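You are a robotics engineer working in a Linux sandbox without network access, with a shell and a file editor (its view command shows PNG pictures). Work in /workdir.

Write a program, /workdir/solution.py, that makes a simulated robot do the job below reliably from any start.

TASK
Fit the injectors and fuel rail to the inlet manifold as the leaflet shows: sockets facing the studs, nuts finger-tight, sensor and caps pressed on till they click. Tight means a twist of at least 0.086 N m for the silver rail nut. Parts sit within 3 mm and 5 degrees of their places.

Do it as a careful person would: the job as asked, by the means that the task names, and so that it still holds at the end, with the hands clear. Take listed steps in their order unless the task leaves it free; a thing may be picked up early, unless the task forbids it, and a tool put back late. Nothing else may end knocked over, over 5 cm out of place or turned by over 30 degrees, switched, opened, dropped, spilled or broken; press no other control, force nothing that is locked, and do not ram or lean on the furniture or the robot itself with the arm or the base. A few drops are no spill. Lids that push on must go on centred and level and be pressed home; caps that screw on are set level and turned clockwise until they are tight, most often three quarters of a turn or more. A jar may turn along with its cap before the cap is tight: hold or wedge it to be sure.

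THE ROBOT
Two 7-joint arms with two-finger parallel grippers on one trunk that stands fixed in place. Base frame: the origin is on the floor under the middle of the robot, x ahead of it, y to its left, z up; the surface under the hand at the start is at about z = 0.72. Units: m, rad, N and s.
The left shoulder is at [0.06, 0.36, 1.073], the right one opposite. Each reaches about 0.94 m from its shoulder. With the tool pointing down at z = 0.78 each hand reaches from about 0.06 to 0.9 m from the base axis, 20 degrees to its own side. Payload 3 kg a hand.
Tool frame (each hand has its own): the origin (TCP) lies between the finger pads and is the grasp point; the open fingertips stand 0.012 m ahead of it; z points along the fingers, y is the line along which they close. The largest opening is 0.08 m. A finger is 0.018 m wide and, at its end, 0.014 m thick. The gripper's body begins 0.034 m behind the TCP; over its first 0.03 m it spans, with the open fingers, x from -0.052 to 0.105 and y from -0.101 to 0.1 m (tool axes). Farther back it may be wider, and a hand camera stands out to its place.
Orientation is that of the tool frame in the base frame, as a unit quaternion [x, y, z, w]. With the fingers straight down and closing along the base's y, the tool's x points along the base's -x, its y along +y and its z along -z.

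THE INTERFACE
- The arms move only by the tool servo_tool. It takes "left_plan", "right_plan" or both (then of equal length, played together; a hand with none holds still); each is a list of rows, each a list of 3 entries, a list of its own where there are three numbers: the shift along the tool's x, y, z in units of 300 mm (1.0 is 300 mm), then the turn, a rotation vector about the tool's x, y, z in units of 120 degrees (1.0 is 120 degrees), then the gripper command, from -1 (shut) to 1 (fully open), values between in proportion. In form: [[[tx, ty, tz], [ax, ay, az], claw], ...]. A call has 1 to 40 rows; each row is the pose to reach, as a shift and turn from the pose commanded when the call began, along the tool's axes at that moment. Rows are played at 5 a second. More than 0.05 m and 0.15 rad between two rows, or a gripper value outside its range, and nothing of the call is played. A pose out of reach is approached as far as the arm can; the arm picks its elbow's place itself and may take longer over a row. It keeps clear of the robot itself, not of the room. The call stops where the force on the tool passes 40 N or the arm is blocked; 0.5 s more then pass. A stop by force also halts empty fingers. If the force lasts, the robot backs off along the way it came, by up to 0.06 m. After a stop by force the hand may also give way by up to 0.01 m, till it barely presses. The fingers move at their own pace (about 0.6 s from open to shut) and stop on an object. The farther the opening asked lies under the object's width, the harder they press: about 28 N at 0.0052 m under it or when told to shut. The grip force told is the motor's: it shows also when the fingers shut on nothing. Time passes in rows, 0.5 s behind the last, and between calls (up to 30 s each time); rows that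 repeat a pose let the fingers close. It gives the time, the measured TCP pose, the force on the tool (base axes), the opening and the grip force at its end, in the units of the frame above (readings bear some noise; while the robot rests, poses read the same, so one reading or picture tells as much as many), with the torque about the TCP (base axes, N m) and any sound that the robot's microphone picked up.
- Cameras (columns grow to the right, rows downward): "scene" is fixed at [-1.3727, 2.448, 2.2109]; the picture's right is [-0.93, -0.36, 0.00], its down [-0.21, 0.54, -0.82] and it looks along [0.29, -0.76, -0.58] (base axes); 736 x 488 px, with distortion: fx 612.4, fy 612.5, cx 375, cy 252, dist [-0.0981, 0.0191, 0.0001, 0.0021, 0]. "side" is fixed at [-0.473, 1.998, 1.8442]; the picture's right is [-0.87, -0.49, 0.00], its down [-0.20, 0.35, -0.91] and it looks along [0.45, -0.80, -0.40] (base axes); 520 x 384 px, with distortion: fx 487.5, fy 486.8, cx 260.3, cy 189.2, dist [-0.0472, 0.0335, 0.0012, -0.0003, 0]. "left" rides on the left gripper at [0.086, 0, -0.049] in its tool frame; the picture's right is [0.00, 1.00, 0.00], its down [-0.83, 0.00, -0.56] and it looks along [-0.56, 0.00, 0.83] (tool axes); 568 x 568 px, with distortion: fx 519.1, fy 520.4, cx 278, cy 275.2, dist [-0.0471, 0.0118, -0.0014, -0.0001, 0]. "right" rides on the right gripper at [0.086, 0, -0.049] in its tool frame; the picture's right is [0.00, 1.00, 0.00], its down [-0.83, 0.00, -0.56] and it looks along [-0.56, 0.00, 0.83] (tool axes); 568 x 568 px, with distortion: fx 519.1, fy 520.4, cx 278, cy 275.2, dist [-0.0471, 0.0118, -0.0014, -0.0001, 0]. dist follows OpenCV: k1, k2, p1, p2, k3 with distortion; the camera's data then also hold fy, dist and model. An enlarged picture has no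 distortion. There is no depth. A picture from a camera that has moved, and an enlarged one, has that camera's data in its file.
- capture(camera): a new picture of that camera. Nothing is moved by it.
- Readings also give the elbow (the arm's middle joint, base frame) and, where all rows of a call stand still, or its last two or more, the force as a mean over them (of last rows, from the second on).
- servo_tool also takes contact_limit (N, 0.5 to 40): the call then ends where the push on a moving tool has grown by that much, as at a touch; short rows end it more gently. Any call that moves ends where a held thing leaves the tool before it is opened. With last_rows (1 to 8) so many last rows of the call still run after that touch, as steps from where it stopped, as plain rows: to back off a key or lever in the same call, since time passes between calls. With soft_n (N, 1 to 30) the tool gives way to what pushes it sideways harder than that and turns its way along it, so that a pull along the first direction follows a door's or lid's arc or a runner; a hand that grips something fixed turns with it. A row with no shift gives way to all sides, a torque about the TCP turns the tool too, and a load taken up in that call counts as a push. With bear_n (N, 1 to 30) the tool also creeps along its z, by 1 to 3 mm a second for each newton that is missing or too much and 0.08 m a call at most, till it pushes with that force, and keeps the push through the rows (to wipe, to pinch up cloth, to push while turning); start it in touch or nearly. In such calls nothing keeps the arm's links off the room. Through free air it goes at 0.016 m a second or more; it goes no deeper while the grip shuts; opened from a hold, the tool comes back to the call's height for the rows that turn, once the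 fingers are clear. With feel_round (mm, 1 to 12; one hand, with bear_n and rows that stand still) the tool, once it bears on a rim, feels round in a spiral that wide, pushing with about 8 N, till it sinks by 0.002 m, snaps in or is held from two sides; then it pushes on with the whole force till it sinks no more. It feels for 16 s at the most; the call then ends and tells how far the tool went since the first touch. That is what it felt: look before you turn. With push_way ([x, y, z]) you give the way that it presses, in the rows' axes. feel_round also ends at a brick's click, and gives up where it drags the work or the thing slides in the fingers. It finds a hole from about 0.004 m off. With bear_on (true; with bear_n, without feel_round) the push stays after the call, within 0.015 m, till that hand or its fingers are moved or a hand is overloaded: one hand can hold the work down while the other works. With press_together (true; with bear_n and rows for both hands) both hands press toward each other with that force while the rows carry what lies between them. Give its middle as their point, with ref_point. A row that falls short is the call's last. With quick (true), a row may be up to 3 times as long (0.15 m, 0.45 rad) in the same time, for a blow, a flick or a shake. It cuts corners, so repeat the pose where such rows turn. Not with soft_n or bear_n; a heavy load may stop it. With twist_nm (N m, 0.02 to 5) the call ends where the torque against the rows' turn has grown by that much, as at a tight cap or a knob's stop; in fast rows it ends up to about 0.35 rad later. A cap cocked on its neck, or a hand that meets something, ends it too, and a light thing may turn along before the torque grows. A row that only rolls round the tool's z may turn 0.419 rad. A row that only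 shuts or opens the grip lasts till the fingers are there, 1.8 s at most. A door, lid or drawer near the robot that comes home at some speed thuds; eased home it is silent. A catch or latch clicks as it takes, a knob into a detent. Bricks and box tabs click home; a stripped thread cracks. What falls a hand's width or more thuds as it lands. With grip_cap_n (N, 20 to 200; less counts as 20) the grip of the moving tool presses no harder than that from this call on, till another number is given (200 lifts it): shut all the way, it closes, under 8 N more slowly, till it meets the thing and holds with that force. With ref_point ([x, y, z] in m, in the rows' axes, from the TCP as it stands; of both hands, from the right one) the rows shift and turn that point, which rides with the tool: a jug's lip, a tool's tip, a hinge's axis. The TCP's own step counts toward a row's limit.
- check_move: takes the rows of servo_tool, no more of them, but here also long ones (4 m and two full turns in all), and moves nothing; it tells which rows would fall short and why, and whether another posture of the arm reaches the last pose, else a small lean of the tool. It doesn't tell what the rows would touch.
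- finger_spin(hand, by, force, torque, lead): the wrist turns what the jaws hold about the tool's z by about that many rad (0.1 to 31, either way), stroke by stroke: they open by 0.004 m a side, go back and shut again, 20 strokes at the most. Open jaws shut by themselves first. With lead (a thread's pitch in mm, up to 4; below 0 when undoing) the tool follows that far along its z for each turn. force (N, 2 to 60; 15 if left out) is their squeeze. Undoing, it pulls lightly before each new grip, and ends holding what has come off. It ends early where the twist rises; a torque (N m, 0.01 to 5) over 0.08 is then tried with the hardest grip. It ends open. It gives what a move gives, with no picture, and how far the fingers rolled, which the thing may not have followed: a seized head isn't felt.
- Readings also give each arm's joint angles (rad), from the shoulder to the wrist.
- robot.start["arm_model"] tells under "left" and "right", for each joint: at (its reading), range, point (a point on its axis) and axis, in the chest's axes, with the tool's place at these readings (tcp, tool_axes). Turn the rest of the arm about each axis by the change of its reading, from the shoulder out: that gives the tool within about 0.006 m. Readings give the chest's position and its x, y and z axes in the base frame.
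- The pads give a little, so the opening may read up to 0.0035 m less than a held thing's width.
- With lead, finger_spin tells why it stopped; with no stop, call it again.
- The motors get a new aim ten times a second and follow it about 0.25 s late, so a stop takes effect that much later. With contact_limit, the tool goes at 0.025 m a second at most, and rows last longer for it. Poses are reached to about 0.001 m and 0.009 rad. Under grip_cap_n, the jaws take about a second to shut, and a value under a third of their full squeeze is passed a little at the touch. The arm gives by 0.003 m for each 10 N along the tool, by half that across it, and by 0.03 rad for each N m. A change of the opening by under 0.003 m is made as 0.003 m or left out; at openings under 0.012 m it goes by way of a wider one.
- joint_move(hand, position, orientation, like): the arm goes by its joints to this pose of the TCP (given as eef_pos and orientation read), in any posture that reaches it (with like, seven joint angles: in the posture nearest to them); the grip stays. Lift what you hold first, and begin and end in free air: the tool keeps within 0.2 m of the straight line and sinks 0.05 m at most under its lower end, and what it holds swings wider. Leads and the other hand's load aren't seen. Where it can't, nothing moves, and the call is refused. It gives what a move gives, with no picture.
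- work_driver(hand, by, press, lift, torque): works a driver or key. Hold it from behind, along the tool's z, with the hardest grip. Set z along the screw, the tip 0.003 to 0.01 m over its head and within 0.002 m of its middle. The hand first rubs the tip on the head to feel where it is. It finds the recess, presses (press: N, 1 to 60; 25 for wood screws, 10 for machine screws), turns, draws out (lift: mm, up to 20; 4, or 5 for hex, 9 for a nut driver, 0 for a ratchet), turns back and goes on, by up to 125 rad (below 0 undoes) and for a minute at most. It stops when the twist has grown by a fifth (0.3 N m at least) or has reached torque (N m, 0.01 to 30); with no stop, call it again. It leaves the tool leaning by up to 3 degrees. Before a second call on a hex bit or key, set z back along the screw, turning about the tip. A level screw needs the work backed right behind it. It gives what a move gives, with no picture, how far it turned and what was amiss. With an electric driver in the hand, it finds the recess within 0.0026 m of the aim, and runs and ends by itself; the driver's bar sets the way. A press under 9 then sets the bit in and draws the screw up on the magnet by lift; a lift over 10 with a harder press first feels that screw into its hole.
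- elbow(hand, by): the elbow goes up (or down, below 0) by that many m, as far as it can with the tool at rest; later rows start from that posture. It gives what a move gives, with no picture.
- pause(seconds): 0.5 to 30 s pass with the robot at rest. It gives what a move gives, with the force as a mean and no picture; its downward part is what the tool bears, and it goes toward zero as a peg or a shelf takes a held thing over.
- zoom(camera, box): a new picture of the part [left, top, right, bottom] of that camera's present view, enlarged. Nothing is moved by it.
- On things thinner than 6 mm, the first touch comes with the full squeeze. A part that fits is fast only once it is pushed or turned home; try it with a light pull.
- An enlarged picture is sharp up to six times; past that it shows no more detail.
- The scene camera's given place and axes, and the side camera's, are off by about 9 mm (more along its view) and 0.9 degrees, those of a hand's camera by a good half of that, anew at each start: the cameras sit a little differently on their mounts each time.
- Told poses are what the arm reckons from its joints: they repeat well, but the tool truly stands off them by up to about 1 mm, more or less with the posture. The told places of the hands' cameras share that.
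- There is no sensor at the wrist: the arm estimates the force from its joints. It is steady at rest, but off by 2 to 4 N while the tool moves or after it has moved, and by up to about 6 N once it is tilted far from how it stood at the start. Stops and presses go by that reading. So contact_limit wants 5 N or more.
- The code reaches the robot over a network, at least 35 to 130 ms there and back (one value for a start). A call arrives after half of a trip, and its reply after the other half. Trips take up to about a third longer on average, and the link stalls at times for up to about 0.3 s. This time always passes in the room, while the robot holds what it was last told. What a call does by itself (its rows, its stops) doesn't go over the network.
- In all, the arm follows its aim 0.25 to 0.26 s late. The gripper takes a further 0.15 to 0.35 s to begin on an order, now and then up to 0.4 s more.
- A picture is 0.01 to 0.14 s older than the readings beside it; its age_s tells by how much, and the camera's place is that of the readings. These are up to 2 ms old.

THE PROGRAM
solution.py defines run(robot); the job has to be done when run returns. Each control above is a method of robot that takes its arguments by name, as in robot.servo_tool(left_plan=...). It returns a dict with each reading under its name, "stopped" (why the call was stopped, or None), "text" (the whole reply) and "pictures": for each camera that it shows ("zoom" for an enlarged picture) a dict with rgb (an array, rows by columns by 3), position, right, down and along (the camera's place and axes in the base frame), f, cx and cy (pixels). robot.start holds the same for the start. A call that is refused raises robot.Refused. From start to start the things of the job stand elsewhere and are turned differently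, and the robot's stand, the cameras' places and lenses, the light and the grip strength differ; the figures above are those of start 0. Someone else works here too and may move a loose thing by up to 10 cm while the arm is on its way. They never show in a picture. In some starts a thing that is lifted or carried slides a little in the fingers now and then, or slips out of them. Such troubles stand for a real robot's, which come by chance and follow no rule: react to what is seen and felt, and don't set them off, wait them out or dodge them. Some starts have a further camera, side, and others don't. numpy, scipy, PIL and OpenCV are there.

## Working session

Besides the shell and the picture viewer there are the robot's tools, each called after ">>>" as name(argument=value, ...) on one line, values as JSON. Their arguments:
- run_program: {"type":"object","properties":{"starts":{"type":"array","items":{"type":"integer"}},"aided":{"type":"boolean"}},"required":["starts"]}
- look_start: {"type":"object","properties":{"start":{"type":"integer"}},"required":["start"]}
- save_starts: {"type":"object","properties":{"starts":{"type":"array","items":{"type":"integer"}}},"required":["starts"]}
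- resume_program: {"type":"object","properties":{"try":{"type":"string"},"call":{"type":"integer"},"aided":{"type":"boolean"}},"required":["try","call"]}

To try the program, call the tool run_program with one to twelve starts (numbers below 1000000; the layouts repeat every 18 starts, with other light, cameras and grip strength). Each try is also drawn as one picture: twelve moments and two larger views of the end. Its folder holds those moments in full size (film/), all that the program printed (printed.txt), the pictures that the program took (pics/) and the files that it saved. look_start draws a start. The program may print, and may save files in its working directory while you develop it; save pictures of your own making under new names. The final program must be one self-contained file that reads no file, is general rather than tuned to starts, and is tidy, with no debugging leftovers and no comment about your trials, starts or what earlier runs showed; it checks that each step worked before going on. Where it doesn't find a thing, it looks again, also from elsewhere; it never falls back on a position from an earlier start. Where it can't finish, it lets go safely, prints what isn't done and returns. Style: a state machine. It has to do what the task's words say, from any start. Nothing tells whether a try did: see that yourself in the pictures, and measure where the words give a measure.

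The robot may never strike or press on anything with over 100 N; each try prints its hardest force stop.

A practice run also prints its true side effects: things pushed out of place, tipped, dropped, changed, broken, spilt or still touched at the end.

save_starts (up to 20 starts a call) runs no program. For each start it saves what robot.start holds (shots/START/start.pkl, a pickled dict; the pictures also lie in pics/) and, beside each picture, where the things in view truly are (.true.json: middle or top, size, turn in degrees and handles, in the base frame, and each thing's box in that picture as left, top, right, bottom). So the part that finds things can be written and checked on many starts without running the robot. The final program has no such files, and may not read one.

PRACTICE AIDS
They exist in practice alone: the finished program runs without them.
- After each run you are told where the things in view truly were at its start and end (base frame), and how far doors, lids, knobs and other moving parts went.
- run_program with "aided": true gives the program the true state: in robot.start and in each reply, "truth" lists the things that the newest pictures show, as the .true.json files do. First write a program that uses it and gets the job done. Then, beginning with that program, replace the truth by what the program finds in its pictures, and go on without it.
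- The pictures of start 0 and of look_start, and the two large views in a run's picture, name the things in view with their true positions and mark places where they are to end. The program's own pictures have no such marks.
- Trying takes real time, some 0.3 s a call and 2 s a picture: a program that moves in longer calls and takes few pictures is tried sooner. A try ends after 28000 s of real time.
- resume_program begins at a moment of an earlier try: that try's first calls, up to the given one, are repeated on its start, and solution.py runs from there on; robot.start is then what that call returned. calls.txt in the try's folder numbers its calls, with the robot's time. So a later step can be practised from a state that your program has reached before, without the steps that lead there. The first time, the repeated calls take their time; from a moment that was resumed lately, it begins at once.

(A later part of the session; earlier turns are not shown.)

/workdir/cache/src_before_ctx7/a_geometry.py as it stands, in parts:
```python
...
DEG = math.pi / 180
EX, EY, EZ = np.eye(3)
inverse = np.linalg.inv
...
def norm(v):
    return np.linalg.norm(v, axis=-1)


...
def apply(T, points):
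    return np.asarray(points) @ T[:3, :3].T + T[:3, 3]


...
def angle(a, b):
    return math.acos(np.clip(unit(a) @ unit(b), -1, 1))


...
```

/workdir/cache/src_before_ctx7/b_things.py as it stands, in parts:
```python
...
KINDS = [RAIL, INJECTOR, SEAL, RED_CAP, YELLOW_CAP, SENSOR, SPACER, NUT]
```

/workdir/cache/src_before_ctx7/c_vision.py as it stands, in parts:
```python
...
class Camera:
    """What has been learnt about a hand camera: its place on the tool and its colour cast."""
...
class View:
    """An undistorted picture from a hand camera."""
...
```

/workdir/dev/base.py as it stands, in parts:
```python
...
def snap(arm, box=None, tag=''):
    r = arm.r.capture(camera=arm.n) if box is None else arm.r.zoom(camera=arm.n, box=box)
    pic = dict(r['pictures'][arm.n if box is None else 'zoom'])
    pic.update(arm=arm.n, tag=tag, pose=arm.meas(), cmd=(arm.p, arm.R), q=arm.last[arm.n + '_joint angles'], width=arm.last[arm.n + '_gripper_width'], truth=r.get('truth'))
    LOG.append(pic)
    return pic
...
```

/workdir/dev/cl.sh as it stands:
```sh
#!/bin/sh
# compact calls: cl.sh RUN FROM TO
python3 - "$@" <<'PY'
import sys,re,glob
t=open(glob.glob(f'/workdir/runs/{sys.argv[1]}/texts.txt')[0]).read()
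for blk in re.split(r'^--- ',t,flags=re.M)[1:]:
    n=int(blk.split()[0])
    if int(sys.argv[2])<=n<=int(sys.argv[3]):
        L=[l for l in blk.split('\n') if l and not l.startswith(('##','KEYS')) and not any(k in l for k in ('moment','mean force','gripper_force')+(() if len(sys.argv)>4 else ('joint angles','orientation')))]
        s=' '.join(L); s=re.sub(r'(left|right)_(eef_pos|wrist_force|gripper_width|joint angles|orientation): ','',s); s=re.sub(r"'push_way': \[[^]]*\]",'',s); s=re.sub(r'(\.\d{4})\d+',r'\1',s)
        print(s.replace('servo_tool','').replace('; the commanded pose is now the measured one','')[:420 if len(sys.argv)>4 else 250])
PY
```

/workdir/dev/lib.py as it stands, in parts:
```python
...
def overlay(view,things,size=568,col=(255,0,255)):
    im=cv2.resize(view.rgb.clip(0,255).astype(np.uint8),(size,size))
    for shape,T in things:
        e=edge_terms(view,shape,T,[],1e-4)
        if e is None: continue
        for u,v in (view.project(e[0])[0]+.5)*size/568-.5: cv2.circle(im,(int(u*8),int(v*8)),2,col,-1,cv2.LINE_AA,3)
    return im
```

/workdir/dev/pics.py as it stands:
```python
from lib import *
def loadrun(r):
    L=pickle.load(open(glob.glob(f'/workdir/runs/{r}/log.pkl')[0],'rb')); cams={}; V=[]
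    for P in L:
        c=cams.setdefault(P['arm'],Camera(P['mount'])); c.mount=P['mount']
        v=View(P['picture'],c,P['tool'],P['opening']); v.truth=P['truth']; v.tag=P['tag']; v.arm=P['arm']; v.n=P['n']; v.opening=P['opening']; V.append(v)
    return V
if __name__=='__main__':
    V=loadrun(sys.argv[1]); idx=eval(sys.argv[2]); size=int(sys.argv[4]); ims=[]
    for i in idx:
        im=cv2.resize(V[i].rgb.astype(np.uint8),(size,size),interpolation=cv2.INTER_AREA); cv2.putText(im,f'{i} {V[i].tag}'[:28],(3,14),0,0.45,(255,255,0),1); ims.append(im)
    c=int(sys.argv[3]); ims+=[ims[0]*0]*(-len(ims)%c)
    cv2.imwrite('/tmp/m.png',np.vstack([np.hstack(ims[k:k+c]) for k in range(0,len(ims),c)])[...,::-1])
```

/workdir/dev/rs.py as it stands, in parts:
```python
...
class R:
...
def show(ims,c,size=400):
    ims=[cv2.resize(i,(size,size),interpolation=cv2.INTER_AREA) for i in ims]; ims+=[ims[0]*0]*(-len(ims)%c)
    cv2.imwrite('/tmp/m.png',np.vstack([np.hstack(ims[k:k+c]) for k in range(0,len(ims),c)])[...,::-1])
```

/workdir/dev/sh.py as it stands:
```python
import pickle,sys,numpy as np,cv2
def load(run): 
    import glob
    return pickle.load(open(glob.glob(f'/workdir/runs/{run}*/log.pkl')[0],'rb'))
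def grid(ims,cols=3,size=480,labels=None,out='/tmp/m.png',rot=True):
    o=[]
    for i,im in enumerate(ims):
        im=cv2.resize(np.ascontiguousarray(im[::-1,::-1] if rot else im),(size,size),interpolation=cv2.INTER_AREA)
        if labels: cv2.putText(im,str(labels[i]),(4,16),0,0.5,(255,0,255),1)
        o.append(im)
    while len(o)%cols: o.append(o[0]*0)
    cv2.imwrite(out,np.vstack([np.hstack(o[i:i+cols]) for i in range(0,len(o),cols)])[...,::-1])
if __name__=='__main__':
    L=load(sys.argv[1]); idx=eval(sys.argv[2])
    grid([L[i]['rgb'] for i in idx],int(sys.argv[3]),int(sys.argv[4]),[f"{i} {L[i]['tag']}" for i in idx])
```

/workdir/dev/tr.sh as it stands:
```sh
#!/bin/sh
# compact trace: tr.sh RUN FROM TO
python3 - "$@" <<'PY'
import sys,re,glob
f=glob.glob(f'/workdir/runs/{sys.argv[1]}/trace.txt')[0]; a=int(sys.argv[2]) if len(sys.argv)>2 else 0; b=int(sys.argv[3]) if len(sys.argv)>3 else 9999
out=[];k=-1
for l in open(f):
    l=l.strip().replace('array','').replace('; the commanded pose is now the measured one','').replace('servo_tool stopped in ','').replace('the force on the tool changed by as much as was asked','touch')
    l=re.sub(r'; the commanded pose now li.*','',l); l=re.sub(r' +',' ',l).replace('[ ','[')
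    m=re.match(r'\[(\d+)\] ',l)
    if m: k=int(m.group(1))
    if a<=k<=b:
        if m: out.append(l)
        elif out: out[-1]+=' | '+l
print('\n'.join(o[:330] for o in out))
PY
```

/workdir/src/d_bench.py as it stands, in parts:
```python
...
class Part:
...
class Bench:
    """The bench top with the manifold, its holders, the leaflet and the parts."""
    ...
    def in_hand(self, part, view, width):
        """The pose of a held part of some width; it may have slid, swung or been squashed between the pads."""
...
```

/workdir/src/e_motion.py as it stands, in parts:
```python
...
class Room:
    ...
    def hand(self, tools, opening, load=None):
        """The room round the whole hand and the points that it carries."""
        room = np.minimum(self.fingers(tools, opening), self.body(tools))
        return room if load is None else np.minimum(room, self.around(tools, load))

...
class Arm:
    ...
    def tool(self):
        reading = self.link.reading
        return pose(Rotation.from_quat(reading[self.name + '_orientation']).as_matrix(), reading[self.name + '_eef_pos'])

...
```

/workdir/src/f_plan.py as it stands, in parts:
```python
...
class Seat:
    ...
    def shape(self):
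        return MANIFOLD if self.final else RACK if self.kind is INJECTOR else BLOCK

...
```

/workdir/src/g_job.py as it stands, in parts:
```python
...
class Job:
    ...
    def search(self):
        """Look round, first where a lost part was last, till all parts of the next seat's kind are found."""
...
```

```bash
cd /workdir && dev/tr.sh 022_start78 115 | cut -c1-330 | head -40; cat runs/022_start78/printed.txt; dev/cl.sh 022_start78 176 184
```

```text
[115] t757 c327 p96 check | near_seat 1 injector (([0.3, -0.3, -0.6]), ([0.1, -0.1, 0.1]))
[116] t757 c328 p97 choose
[117] t757 c328 p97 give_up | END t 764.2 real 1084
The seal is not home yet
Trouble in carry: stopped in row 9 (left hand): the held thing left the tool; the commanded pose is now the measured one
Trouble in insert: the injector does not go in
Trouble in carry: stopped in row 11 (left hand): the held thing left the tool; the commanded pose is now the measured one
No grip reaches one injector
Not done: 1 x injector, 2 x spacer, 1 x fuel rail, 2 x rail nut, 1 x red cap, 1 x yellow cap, 1 x air sensor
176 carry zoom {'camera': 'left', 'box': [71.9536, 126.9776, 494.7403, 549.7644]} 1.32 times; it has an f, cx and cy of its own
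177 carry  {'left_plan': 3} t: 406.4 [0.631, 0.0023, 0.8784] [0.0, 0.4, 2.4] 0.0154
178 carry zoom {'camera': 'left', 'box': [103.8693, 133.9131, 476.2954, 506.3393]} 1.50 times; it has an f, cx and cy of its own
179 insert  {'left_plan': 3, 'contact_limit': 8} t: 408.7 [0.6324, 0.0037, 0.8643] [0.0, 0.1, 1.6] 0.0154
180 insert  {'left_plan': 10, 'contact_limit': 7} t: 410.8 [0.6327, 0.0038, 0.8532] [-0.6, -0.3, 3.7] 0.0151 stopped in row 7 (left hand): the force on the tool changed by as much as was asked; the commanded pose now lies on the row's line, as far al
181 insert  {'left_plan': 6, 'contact_limit': 13} t: 412.5 [0.6335, 0.003, 0.8525] [0.8, 0.7, 5.6] 0.0151 stopped in row 5 (left hand): the force on the tool changed by as much as was asked; the commanded pose now lies on the row's line, as far along
182 insert  {'left_plan': 6, 'bear_n': 10, , 'feel_round': 4} t: 423.7 [0.6353, 0.0068, 0.8463] [0.4, 0.0, 0.7] 0.0 the left tool went since the first touch: [0.0019, 0.0038, -0.0058] stopped in row 6 (left hand): the held thing left the tool
183 insert  {'left_plan': 3, 'contact_limit': 8} t: 425.0 [0.6355, 0.0069, 0.8363] [0.0, 0.2, 2.1] 0.0
184 recover  {'left_plan': 11, 'contact_limit': 15} t: 427.9 [0.6454, 0.0092, 0.8852] [-0.6, 0.7, 1.7] 0.0
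```

```bash
cd /workdir && cat > /tmp/t1.py <<'EOF'
from rs import *
r=R('022_start78')
show([r.V[k].rgb.astype(np.uint8) for k in (46,47,48,49,50,67)],3,380)
EOF
./py /tmp/t1.py
```

```text
(no output)
```

View /tmp/m.png

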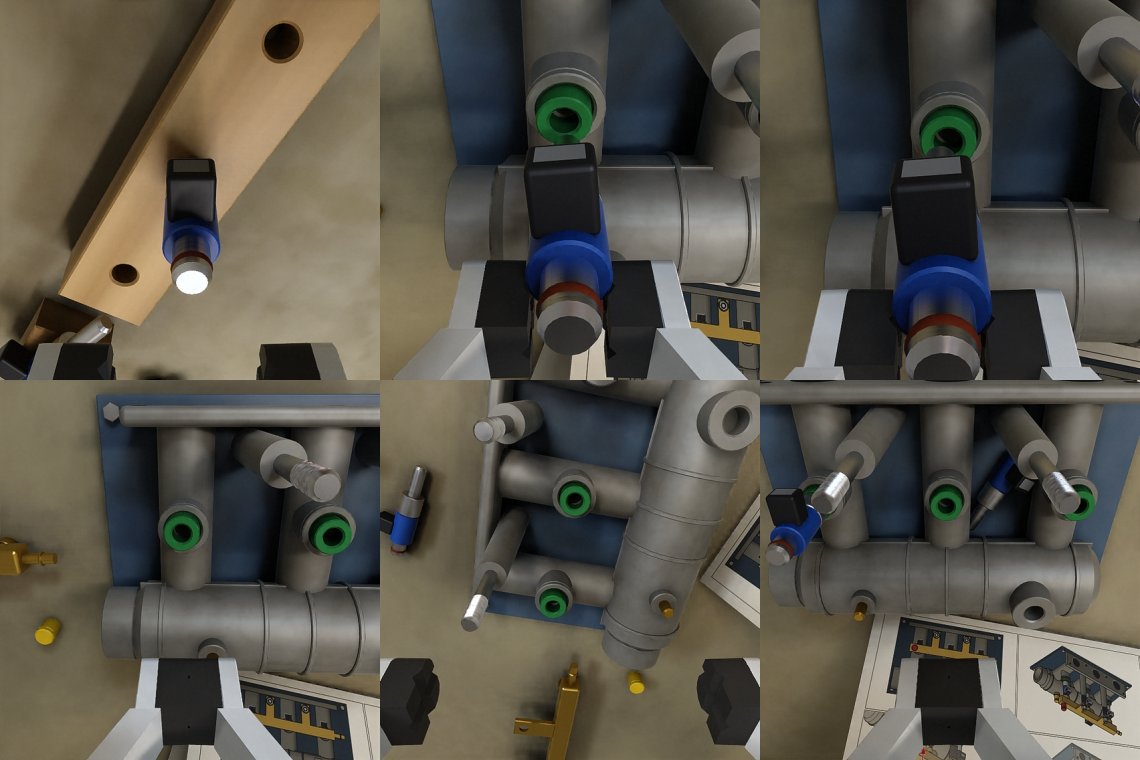

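```bash
cd /workdir && cat dev/pics.py; cat dev/lib.py | head -60; grep -h "" runs/0{1,2}*/trace.txt 2>/dev/null | grep -c in_hand; python3 - <<'EOF'
import glob,re
for f in sorted(glob.glob('/workdir/runs/*/trace.txt')):
    k=None
    for l in open(f):
        m=re.match(r'\[(\d+)\] t\d+ c\d+ p(\d+) (\w+)',l)
        if m: k=m.groups()
        m=re.search(r'truth-guess \[([^\]]*)\] truth-fit \[([^\]]*)\] (.*)',l)
        if m:
            a=[float(x) for x in m.group(1).split()]; b=[float(x) for x in m.group(2).split()]
            na=sum(x*x for x in a)**.5; nb=sum(x*x for x in b)**.5
            if na>4.5 or nb>4: print(f.split('/')[3],k,a,b,m.group(3))
EOF
du -sh runs; df -h /workdir | tail -1
```

```text
from lib import *
def loadrun(r):
    L=pickle.load(open(glob.glob(f'/workdir/runs/{r}/log.pkl')[0],'rb')); cams={}; V=[]
    for P in L:
        c=cams.setdefault(P['arm'],Camera(P['mount'])); c.mount=P['mount']
        v=View(P['picture'],c,P['tool'],P['opening']); v.truth=P['truth']; v.tag=P['tag']; v.arm=P['arm']; v.n=P['n']; v.opening=P['opening']; V.append(v)
    return V
if __name__=='__main__':
    V=loadrun(sys.argv[1]); idx=eval(sys.argv[2]); size=int(sys.argv[4]); ims=[]
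    for i in idx:
        im=cv2.resize(V[i].rgb.astype(np.uint8),(size,size),interpolation=cv2.INTER_AREA); cv2.putText(im,f'{i} {V[i].tag}'[:28],(3,14),0,0.45,(255,255,0),1); ims.append(im)
    c=int(sys.argv[3]); ims+=[ims[0]*0]*(-len(ims)%c)
    cv2.imwrite('/tmp/m.png',np.vstack([np.hstack(ims[k:k+c]) for k in range(0,len(ims),c)])[...,::-1])
import sys,glob,pickle,time,json; sys.path.insert(0,'/workdir/dev')
from sh import load,grid
exec(compile(''.join(open(f).read() for f in sorted(glob.glob('/workdir/src/*.py'))),'/workdir/solution.py','exec'))
np.set_printoptions(precision=2,suppress=True,linewidth=170)
NOM=pose(np.array([[0,1,0],[-0.8266,0,-0.5628],[-0.5628,0,0.8266]]).T,(0.086,0,-0.0485))
def told(P):
    U,_,V=np.linalg.svd(np.array([P['right'],P['down'],P['along']]).T); return pose(U@V,P['position'])
def mkview(P,cams):
    P=dict(P)
    if 'dist' in P:
        K=np.array([[P['f'],0,P['cx']],[0,P['fy'],P['cy']],[0,0,1]]); K2=np.array([[504.9,0,277.7],[0,504.9,274.2],[0,0,1]])
        P['rgb']=cv2.undistort(P['rgb'],K,np.array(P['dist']),None,K2); P.update(f=504.9,cx=277.7,cy=274.2)
    v=View(P,cams[P['arm']],pose(told(P)@inverse(NOM),P['pose'][0]),P['width']); v.truth=P.get('truth'); v.arm=P['arm']; v.tag=P['tag']; v.P=P; return v
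def survey(s):
    cams={n:Camera(NOM.copy()) for n in ('left','right')}
    return [mkview(P,cams) for P in pickle.load(open(sorted(glob.glob(f'/workdir/runs/0[01][901]_start{s}/log.pkl'))[-1],'rb'))]
def overlay(view,things,size=568,col=(255,0,255)):
    im=cv2.resize(view.rgb.clip(0,255).astype(np.uint8),(size,size))
    for shape,T in things:
        e=edge_terms(view,shape,T,[],1e-4)
        if e is None: continue
        for u,v in (view.project(e[0])[0]+.5)*size/568-.5: cv2.circle(im,(int(u*8),int(v*8)),2,col,-1,cv2.LINE_AA,3)
    return im
1019
016_start21 ('5', '17', 'carry') [-0.8, 0.4, 1.2] [-7.1, 2.1, 5.3] tilt 0 fit 31 yaw 171.0
016_start21 ('6', '18', 'carry') [-3.7, 0.5, 7.4] [-3.6, 0.5, 7.2] tilt 31 fit 0 yaw 172.0
016_start21 ('13', '21', 'carry') [-0.3, -0.1, -0.1] [-6.7, -0.2, 4.6] tilt 0 fit 33 yaw 38.0
016_start21 ('14', '22', 'carry') [-3.0, -0.4, 7.0] [-3.0, -0.4, 7.0] tilt 33 fit 1 yaw 43.0
016_start21 ('30', '30', 'carry') [-0.1, -0.1, -0.3] [-6.5, -1.9, 4.1] tilt 1 fit 34 yaw 55.0
016_start21 ('31', '31', 'carry') [-3.7, -0.7, 7.3] [-3.6, -0.7, 7.0] tilt 34 fit 0 yaw 61.0
016_start26 ('12', '20', 'carry') [-0.9, 0.1, 0.5] [-8.6, -0.2, 4.3] tilt 1 fit 36 yaw 157.0
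016_start26 ('13', '21', 'carry') [-4.1, -0.4, 8.8] [-4.1, -0.5, 8.7] tilt 36 fit 0 yaw 152.0
016_start31 ('5', '17', 'carry') [-0.1, 0.1, 1.1] [-5.6, 1.6, 5.6] tilt 0 fit 32 yaw -29.0
016_start31 ('6', '18', 'carry') [-1.8, 0.7, 7.1] [-1.8, 0.8, 7.1] tilt 31 fit 0 yaw -32.0
016_start31 ('13', '21', 'carry') [-0.1, -0.2, 1.5] [-6.0, -0.1, 5.6] tilt 1 fit 30 yaw -123.0
016_start31 ('14', '22', 'carry') [-2.9, 0.5, 7.5] [-2.7, 0.5, 7.1] tilt 30 fit 1 yaw -120.0
016_start31 ('25', '29', 'carry') [-1.1, 0.3, -0.7] [9.3, 0.5, 5.1] tilt 1 fit 56 yaw 53.0
016_start34 ('5', '17', 'carry') [-1.0, 0.1, 2.2] [-7.0, 2.1, 5.9] tilt 0 fit 31 yaw -91.0
016_start34 ('6', '18', 'carry') [-2.8, 0.5, 9.0] [-2.6, 0.6, 8.6] tilt 31 fit 1 yaw -93.0
016_start34 ('13', '21', 'carry') [-0.1, -0.0, 1.3] [-6.4, 0.1, 5.6] tilt 0 fit 31 yaw -164.0
016_start34 ('14', '22', 'carry') [-3.1, -0.1, 8.5] [-3.1, -0.1, 8.5] tilt 31 fit 1 yaw -161.0
016_start34 ('25', '29', 'carry') [-0.1, 0.3, 0.6] [-6.3, 0.1, 5.7] tilt 3 fit 32 yaw -168.0
016_start34 ('26', '30', 'carry') [-2.2, 0.1, 7.2] [-2.1, 0.1, 6.9] tilt 32 fit 0 yaw -166.0
016_start34 ('34', '34', 'carry') [-0.0, -0.3, 0.1] [-1.6, -5.9, 4.9] tilt 1 fit 32 yaw 132.0
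016_start34 ('35', '35', 'carry') [-0.2, -2.8, 7.9] [-0.2, -2.7, 7.7] tilt 31 fit 0 yaw 136.0
017_start39 ('102', '67', 'carry') [-1.2, -0.3, 0.4] [-4.0, -0.4, 2.8] tilt 0 fit 4 yaw 150.0
018_start2 ('45', '33', 'carry') [-2.3, -0.1, -10.5] [-0.8, -0.3, -0.7] tilt 2 fit 2 yaw -90.0
019_start0 ('150', '88', 'carry') [1.3, -0.6, -6.5] [0.9, -1.0, 1.2] tilt 88 fit 87 yaw -134.0
019_start8 ('205', '110', 'carry') [-6.1, -2.5, -14.1] [-6.4, -1.9, -15.1] tilt 90 fit 92 yaw -159.0
020_start1 ('193', '103', 'carry') [-4.1, -13.4, -12.7] [0.7, -8.6, 7.8] tilt 90 fit 48 yaw 121.0
020_start1 ('195', '104', 'carry') [12.8, -3.6, 0.4] [11.2, -2.7, 2.5] tilt 118 fit 87 yaw -45.0
020_start13 ('51', '35', 'carry') [-52.5, -44.8, -72.6] [-54.8, -43.5, -60.4] tilt 90 fit 10 yaw 113.0
022_start73 ('52', '36', 'carry') [-0.9, 0.2, -17.9] [-2.7, -0.4, -1.0] tilt 0 fit 9 yaw -90.0
022_start73 ('147', '88', 'carry') [-0.6, 0.8, -10.0] [-0.4, 0.5, 0.2] tilt 90 fit 94 yaw 121.0
022_start78 ('61', '47', 'carry') [-6.3, -0.3, -9.2] [-8.6, -1.2, 7.9] tilt 13 fit 11 yaw -85.0
022_start78 ('63', '48', 'carry') [-6.9, -1.1, 9.7] [-6.7, -1.2, 9.7] tilt 3 fit 1 yaw -86.0
022_start88 ('89', '61', 'carry') [-0.9, -0.3, -6.9] [-0.7, -0.2, -0.3] tilt 1 fit 1 yaw -90.0
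9.0G	runs
/dev/vda        252G   11G   71G  13% /
```

```bash
cd /workdir && dev/cl.sh 022_start78 248 252; sed -n 1,202p src/b_things.py
```

```text
248 pick  {'left_plan': 1} t: 575.1 [0.6627, 0.4067, 0.7906] [-0.4, -0.9, -0.1] 0.016
249 pick  {'left_plan': 9, 'contact_limit': 15} t: 577.7 [0.6621, 0.4069, 0.8307] [0.0, -0.2, 0.1] 0.016
250 carry  {'left_plan': 11} t: 582.7 [0.6275, 0.0814, 0.8681] [0.3, -0.6, 1.3] 0.0 stopped in row 11 (left hand): the held thing left the tool
251 recover  {'left_plan': 11, 'contact_limit': 15} t: 585.7 [0.6272, 0.0812, 0.9182] [-0.3, 0.4, 0.6] 0.0
252 recover zoom {'camera': 'left', 'box': [0, 0, 568, 568]} 0.97 times; it has an f, cx and cy of its own
# ---------------------------------------------------------------------------------------------
# The things of the job
# ---------------------------------------------------------------------------------------------
# The manifold's frame lies on the bench under the middle boss; the studs stand toward -x, and y
# runs along the row of bosses. A part's frame lies in its lower end, with the same axes once the
# part is fitted.

NOTHING, GREEN, BLUE, RED, YELLOW, BLACK, GREY, METAL, PLATE, WOOD, PAPER = range(11)
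ORIGIN = (0, 0, 0)
BOSSES = [(0, y) for y in (-78, 0, 78)]
STUDS = [(-40, y) for y in (-39, 39)]
PORT, NIPPLE, VALVE = (75, 60), (75, -60), (0, -88)
RACK_HOLES = [(35, y) for y in (215, 270, 325)]
BLOCK_HOLE = (35, 405)


def manifold_shape():
    shape = Shape(1.0)
    shape.box((-70, -135, 0), (110, 135, 6), PLATE)
    shape.box((-62, -112, 1), (-52, 112, 50), GREY, fillet=3)
    shape.lathe((75, 0, 36), EY, [(30, -105), (30, 95)], GREY)
    shape.lathe((75, 0, 36), EY, [(31, -125), (31, -105), (30, -105), (30, -104)], GREY, edges=False)
    shape.lathe((75, 0, 36), EY, [(26, -140), (26, -125)], GREY, edges=False)
    shape.lathe((75, 0, 36), EY, [(31, 95), (31, 116)], GREY, edges=False)
    for x, y in itertools.product((-60, 100), (-125, 125)):
        shape.lathe((x, y, 0), EZ, [(7, 6), (7, 10)], GREY, edges=False)
    for x, y in BOSSES:
        shape.lathe((0, y, 26), EX, [(17, -52), (17, 75)], GREY)
        shape.lathe((x, y, 0), EZ, [(14, 26), (14, 56.5)], GREY)
        shape.lathe((x, y, 0), EZ, [(14, 56.5), (14, 60.5)], GREY, edges=False)
        shape.ring((x, y, 0), EZ, 9.9, 59.6, 1, sunk=1).ring((x, y, 0), EZ, 13.5, 60.5)
        shape.ring((-62, y, 26.3), -EX, 13.8, 0.05, 1)
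    for x, y in STUDS:
        shape.lathe((x, y, 0), EZ, [(11, 6), (8.5, 109), (3.9, 109), (3.9, 154.1), (3, 155)], GREY, (1, 2, 4))
    shape.lathe((*PORT, 0), EZ, [(15, 36), (15, 80), (14.5, 80.5)], GREY, (2,))
    shape.ring((*PORT, 0), EZ, 6.8, 79.6, 1, sunk=1)
    shape.lathe((*NIPPLE, 0), EZ, [(9, 36), (9, 72)], GREY, (1,))
    shape.lathe((*NIPPLE, 0), EZ, [(3.6, 72), (3.6, 83), (2.6, 84)], YELLOW, (0, 1, 2))
    return shape


def holder_shape(low, high, holes, radius):
    shape = Shape(1.0).box(low, high, WOOD, fillet=0.6)
    for x, y in holes:
        shape.ring((x, y, 0), EZ, radius, high[2] - 1, 1, sunk=1).ring((x, y, 0), EZ, radius + 1, high[2], 1)
    return shape


def leaflet_shape():
    """A tent card; its frame lies under the middle of the front edge, with x toward the back."""
    shape = Shape(5.0)
    for foot, run in ((0, 134), (193, -59)):
        shape.box((-1, -210, 0), (1, 210, math.hypot(run, 265)), PAPER,
                  at=shift(foot * MM) @ turn(EY * math.atan2(run, 265)))
    return shape


def bush_shape(radius, height, bore, colour):
    shape = Shape(0.4).lathe(ORIGIN, EZ, [(radius, 0.3), (radius, height - 0.3)], colour)
    for end, facing in ((0, -1), (height, 1)):
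        shape.ring(ORIGIN, EZ, radius, end - 0.6 * facing)
        shape.ring(ORIGIN, EZ, bore, end - facing, facing, sunk=1)
    return shape


def cap_shape(colour):
    shape = Shape(0.4).lathe(ORIGIN, EZ, [(7.5, 0.3), (7.5, 16.6)], colour)
    shape.ring(ORIGIN, EZ, 7.5, 0.6).ring(ORIGIN, EZ, 7.5, 13).ring(ORIGIN, EZ, 6.6, 17, 1)
    return shape.ring(ORIGIN, EZ, 4.4, 0, -1).ring(ORIGIN, EZ, 6.6, 0, -1)


def nut_shape():
    shape = Shape(0.4).lathe(ORIGIN, EZ, [(8.5, 0), (8.5, 1.5)], METAL, (0, 1))
    for spin in spins(3, math.pi):
        shape.box((-3.75, -6.5, 1.5), (3.75, 6.5, 11), METAL, edges=False, at=spin)
    corners = [apply(spin, (7.5, 0, 0)) for spin in spins(6)]
    for a, b in zip(corners, corners[1:] + corners[:1]):
        shape.line(a + 11 * EZ, b + 11 * EZ).line(a + 2.5 * EZ, a + 11 * EZ)
    return shape.ring(ORIGIN, EZ, 4.25, 11, 1).ring(ORIGIN, EZ, 4.25, 0, -1)


def injector_shape():
    shape = Shape(0.5)
    shape.lathe(ORIGIN, EZ, [(3.5, 0), (4.55, 1.5), (4.55, 24), (8.4, 24), (8.4, 40.3)], METAL, (0, 3))
    shape.lathe(ORIGIN, EZ, [(8.5, 40.3), (8.5, 65.3), (7.8, 66)], BLUE, (0, 1, 2))
    shape.lathe(ORIGIN, EZ, [(5.5, 66), (5.5, 77.8), (4.2, 80)], METAL, (1, 2))
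    shape.ring(ORIGIN, EZ, 5.6, 73.8).ring(ORIGIN, EZ, 5.6, 76.4)
    return shape.box((-21.8, -7, 50), (-6, 7, 62), BLACK, fillet=1.5)


def sensor_shape():
    shape = Shape(0.5).lathe(ORIGIN, EZ, [(5.05, 0), (6.55, 2), (6.55, 13)], BLACK, (0,))
    shape.box((-11.9, -10.9, 13), (11.9, 10.9, 29), BLACK, fillet=2.5)
    return shape.box((-26, -7, 17), (-11, 7, 27), METAL, fillet=1.2)


def rail_shape():
    shape = Shape(1.0).box((-9.4, -100, 10.6), (9.4, 100, 28), YELLOW, fillet=2.5)
    for x, y in BOSSES:
        shape.lathe((x, y, 0), EZ, [(10.5, 0), (10.5, 11)], YELLOW, (0,))
    for x, y in STUDS:
        shape.box((-50, y - 10, 24), (-8, y + 10, 28), YELLOW, fillet=0.8).ring((x, y, 0), EZ, 4.7, 27.5, 1, sunk=1)
    shape.lathe((*VALVE, 0), EZ, [(3.65, 28), (3.65, 39), (2.65, 40)], YELLOW, (0, 1, 2))
    return shape.lathe((0, 0, 19.2), EY, [(3.85, 100), (3.85, 122)], YELLOW, (1,))


def hand_shape():
    """The gripper's body with its camera and the wrist, in the tool frame."""
    shape = Shape()
    for x, y, front in ((16, 89, -34), (12, 96, -36), (20, 90, -38), (12, 102, -41), (18.5, 98, -46), (27, 25, -60)):
        shape.box((-x, -y, -112), (x, y, front), edges=False)
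    shape.box((-51, -17, -80), (-20, 17, -44.5), edges=False)
    shape.box((-11.5, -12, -28), (11.5, 12, -4.5), edges=False, at=shift(82.5 * MM, 0, -51 * MM) @ turn(-0.6 * EY))
    shape.box((0, -7, -5), (75, 7, 5), edges=False, at=shift(25 * MM, 0, -95 * MM) @ turn(-0.45 * EY))
    shape.box((30, -28, -155), (92, 28, -112), edges=False, at=turn(45 * DEG * EZ))
    return shape.lathe(ORIGIN, EZ, [(48, -260), (48, -110)], edges=False)


def finger_shape():
    """The finger on the side of +y, with its pad at y = 0."""
    shape = Shape().box((-9, 0, -6), (9, 14, 12), edges=False)
    return shape.box((-9.5, 5, -15), (9.5, 20, -6), edges=False).box((-10.5, 8, -34), (10.5, 26, -15), edges=False)


MANIFOLD, LEAFLET, HAND, FINGER = manifold_shape(), leaflet_shape(), hand_shape(), finger_shape()
RACK = holder_shape((15, 190, 0), (55, 350, 30), RACK_HOLES, 5)
BLOCK = holder_shape((15, 385, 0), (55, 425, 20), [BLOCK_HOLE], 7)


def finger_poses(opening):
    return [spin @ shift(0, opening / 2, 0) for spin in spins(2)]


def resting(shape, T, point):
    """The pose in which a shape, turned as in T, touches the level z = 0 with one of its points over the origin."""
    x, y, _ = apply(T, point)
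    return shift(-x, -y, -apply(T, shape.corners)[:, 2].min()) @ T


@dataclass(eq=False)
class Kind:
    name: str
    count: int
    shape: Shape
    colour: int             # the colour that it is found by
    ups: list               # the directions in it that may point up while it rests
    usual: int = 1          # so many of the first of those are the usual ones,
    steady: int = 3         # and so many are fit to put it down in
    symmetry: int = 1       # in so many turns about its z it looks the same
    reversible: bool = False
    lean: float = 0         # let go so many degrees off a rest, it still falls into it

    @cached_property
    def key(self):
        """The middle of its body of that colour."""
        solids = [solid for solid in self.shape.solids if solid.colour == self.colour]
        return max(solids, key=lambda solid: solid.half.prod()).centre[:3, 3]

    @cached_property
    def rests(self):
        """Its poses on a level surface, with the key over the origin."""
        return [resting(self.shape, swing(up, EZ), self.key) for up in self.ups]

    def reversed(self, T):
        """A pose turned end for end."""
        return T @ shift(z=2 * self.shape.middle[2]) @ turn(math.pi * EX)

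    def likenesses(self, T):
        """The poses in which it looks as it does in T."""
        poses = T @ spins(self.symmetry)
        return np.vstack([poses, self.reversed(poses)]) if self.reversible else poses

    def off_rest(self, T, rest):
        """The least turn that brings it from a pose into a rest."""
        poses = self.likenesses(T)
        return swing(apply(pose(poses[np.argmax(poses[:, 2, :3] @ rest[2, :3])]), rest[2, :3]), EZ)

    def settled(self, T, height):
        """The pose into which it falls when it is let go just over a level surface."""
        by = max((self.off_rest(T, rest) for rest in self.rests), key=np.trace)
        return shift(*apply(T, self.key)[:2], height) @ resting(self.shape, by @ T, self.key)

    def landings(self, rest, lean):
        """The poses over the origin that lean off a rest by an angle."""
        tips = [turn(lean * spin[:3, 0]) for spin in spins(4 if lean else 1)]
        sides = spins(2 if self.symmetry > 1 and abs(rest[2, 2]) < 0.9 else 1)
        return np.vstack([spins(8) @ resting(self.shape, tip @ rest @ side, self.key) for tip in tips for side in sides])


ROUND = 24
SEAL = Kind('seal', 3, bush_shape(9.5, 12, 5, GREEN), GREEN, [EZ, EX], symmetry=ROUND, reversible=True, lean=28)
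INJECTOR = Kind('injector', 3, injector_shape(), BLUE, [(0.07, 1, 0), (0.07, -1, 0), -EX, (0.95, 0, 0.32)], 2, 2)
SPACER = Kind('spacer', 2, bush_shape(8.5, 30, 4.6, BLACK), BLACK, [EZ, EX], symmetry=ROUND, reversible=True, lean=12)
RAIL = Kind('fuel rail', 1, rail_shape(), YELLOW, [EZ, (-1, 0, -0.07), (0.52, 0, 0.85), (0, -0.065, -1)], 1, 2)
NUT = Kind('rail nut', 2, nut_shape(), METAL, [EZ, -EZ, (0, 1, -0.11)], symmetry=6, lean=26)
RED_CAP = Kind('red cap', 1, cap_shape(RED), RED, [EZ, -EZ, EX], symmetry=ROUND, lean=18)
YELLOW_CAP = Kind('yellow cap', 1, cap_shape(YELLOW), YELLOW, [EZ, -EZ, EX], symmetry=ROUND, lean=18)
SENSOR = Kind('air sensor', 1, sensor_shape(), BLACK, [EY, -EY, -EX, -EZ, (0.64, 0, 0.76)], 2, 4, lean=18)
CAPS = (RED_CAP, YELLOW_CAP)
KINDS = [RAIL, INJECTOR, SEAL, RED_CAP, YELLOW_CAP, SENSOR, SPACER, NUT]
```

```bash
cd /workdir && cat > dev/mk_hand.py <<'EOF'
# collects in-hand pictures with truth into cache/hand.pkl
from rs import *
import re,gc
out=[]
for f in sorted(glob.glob('/workdir/runs/*/trace.txt')):
    run=f.split('/')[3]
    if run<'018' or not glob.glob(f'/workdir/runs/{run}/log.pkl'): continue
    rows=[];k=None
    for l in open(f):
        m=re.match(r'\[(\d+)\] t\d+ c\d+ p(\d+) (\w+)',l)
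        if m: k=m.groups()
        m=re.search(r'truth-guess \[([^\]]*)\] truth-fit \[([^\]]*)\] (.*)',l)
        if m: rows.append((int(k[0]),int(k[1]),norm([float(x) for x in m.group(1).split()])))
    if not rows: continue
    L=pickle.load(open(f'/workdir/runs/{run}/log.pkl','rb')); S=pickle.load(open(f'/workdir/runs/{run}/snap.pkl','rb'))
    for j,(k,p,d) in enumerate(rows):
        s=S[k]
        if s['held'] is None or (d<4.5 and (j+len(run))%4): continue
        out.append(dict(run=run,k=k,d=d,P=L[p],S={q:v for q,v in s.items() if q!='reading'}))
    del L; gc.collect()
print(len(out)); pickle.dump(out,open('/workdir/cache/hand.pkl','wb'))
EOF
./py dev/mk_hand.py; ls -la cache/hand.pkl
cat > dev/t_hand.py <<'EOF'
from lib import *
C=pickle.load(open('/workdir/cache/hand.pkl','rb'))
def case(c):
    S,P=c['S'],c['P']; B=Bench(); B.manifold,B.leaflet,B.outline,B.height=S['manifold'],S['leaflet'],S['outline'],S['height']
    B.parts=[Part(KINDS[p['kind']],p['pose'],[],p['trust'],0,0,p['fitted'],p['standing']) for p in S['parts']]
    cam=S['cams'][P['arm']=='right']; K=Camera(cam[0]); K.cast=cam[1]
    v=View(P['picture'],K,P['tool'],P['opening']); part=B.parts[S['held']]; part.pose=v.tool@inverse(S['hop']['grip'])
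    name={'rail nut':'nut','fuel rail':'rail','air sensor':'sensor'}.get(part.kind.name,part.kind.name.split()[-1])
    t=min((t for t in P['truth'] if name in t['name']),key=lambda t:norm(part.point-t['centre']),default=None)
    return B,part,v,S['hop']['width'],t
if __name__=='__main__':
    errs={}; t0=time.time()
    for c in C:
        if len(sys.argv)>1 and c['d']<4.5: continue
        B,part,v,w,t=case(c)
        if t is None: continue
        T=B.in_hand(part,v,w); e=(t['centre']-apply(T,part.kind.shape.middle))*1e3
        if c['d']>4.5 or norm(e)>3.3: print(c['run'],c['k'],part.kind.name,'guess %.1f'%c['d'],e.round(1),'tilt',t['tilt'],'fit %.0f'%(angle(T[:3,2],EZ)/DEG))
        else: errs.setdefault(part.kind.name,[]).append([*e,abs(t['tilt']-angle(T[:3,2],EZ)/DEG)])
    for k,e in errs.items(): print(k,len(e),np.mean(e,0),np.std(e,0))
    print(time.time()-t0)
EOF
./py dev/t_hand.py
```

```text
204
-rw-r--r-- 1 agent agent 198651667 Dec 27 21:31 cache/hand.pkl
018_start2 45 injector guess 10.7 [-0.8 -0.3 -0.7] tilt 2 fit 2
019_start0 150 air sensor guess 6.7 [ 0.9 -1.   1.2] tilt 88 fit 87
019_start8 205 air sensor guess 15.6 [ -6.5  -2.  -15. ] tilt 90 fit 92
020_start1 193 air sensor guess 18.9 [ -4.4 -13.8 -13.3] tilt 90 fit 90
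020_start1 195 air sensor guess 13.3 [11.2 -2.4  2.4] tilt 118 fit 86
020_start13 51 injector guess 100.2 [ 76.2 151.5 -63.4] tilt 90 fit 10
022_start73 52 injector guess 17.9 [-2.7 -0.4 -1. ] tilt 0 fit 9
022_start73 147 air sensor guess 10.0 [-0.3  0.5  0.2] tilt 90 fit 94
022_start78 61 injector guess 11.2 [-11.8  -0.8   7.5] tilt 13 fit 21
022_start78 63 injector guess 12.0 [-6.7 -1.2  9.7] tilt 3 fit 1
022_start88 89 fuel rail guess 7.0 [-0.7 -0.2 -0.4] tilt 1 fit 1
seal 51 [-0.26  0.06 -0.07  4.22] [ 0.62  0.64  0.67 24.71]
injector 59 [-0.17  0.08 -0.12  0.41] [0.5  0.74 0.59 0.24]
fuel rail 10 [-0.25 -0.64 -0.37  0.42] [0.52 0.39 0.59 0.18]
red cap 8 [-0.44  0.13  0.44  1.12] [0.51 0.89 0.76 0.52]
rail nut 21 [-0.23 -0.21 -0.41  0.64] [0.73 0.38 0.64 0.78]
air sensor 18 [ 0.13 -0.11  0.99  1.17] [0.97 0.81 0.97 0.9 ]
spacer 14 [-0.31 -0.11  0.22  1.06] [0.65 0.58 0.39 1.08]
yellow cap 12 [-0.47 -0.29  0.21 58.84] [ 0.83  0.46  0.89 81.41]
23.669777393341064
```

```bash
cd /workdir && cat > /tmp/t1.py <<'EOF'
from t_hand import *
ims=[]
for c in C:
    if c['d']<4.5 or c['run']=='020_start13' or (c['run'],c['k'])==('022_start78',63): continue
    B,part,v,w,t=case(c); T=B.in_hand(part,v,w)
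    im=overlay(v,[(part.kind.shape,T)],568); cv2.putText(im,f"{c['run']} {c['k']}",(3,20),0,0.7,(255,255,0),2); ims.append(cv2.resize(im,(430,430),interpolation=cv2.INTER_AREA))
ims+=[ims[0]*0]*(-len(ims)%3)
cv2.imwrite('/tmp/m.png',np.vstack([np.hstack(ims[k:k+3]) for k in range(0,len(ims),3)])[...,::-1])
EOF
./py /tmp/t1.py
```

```text
(no output)
```

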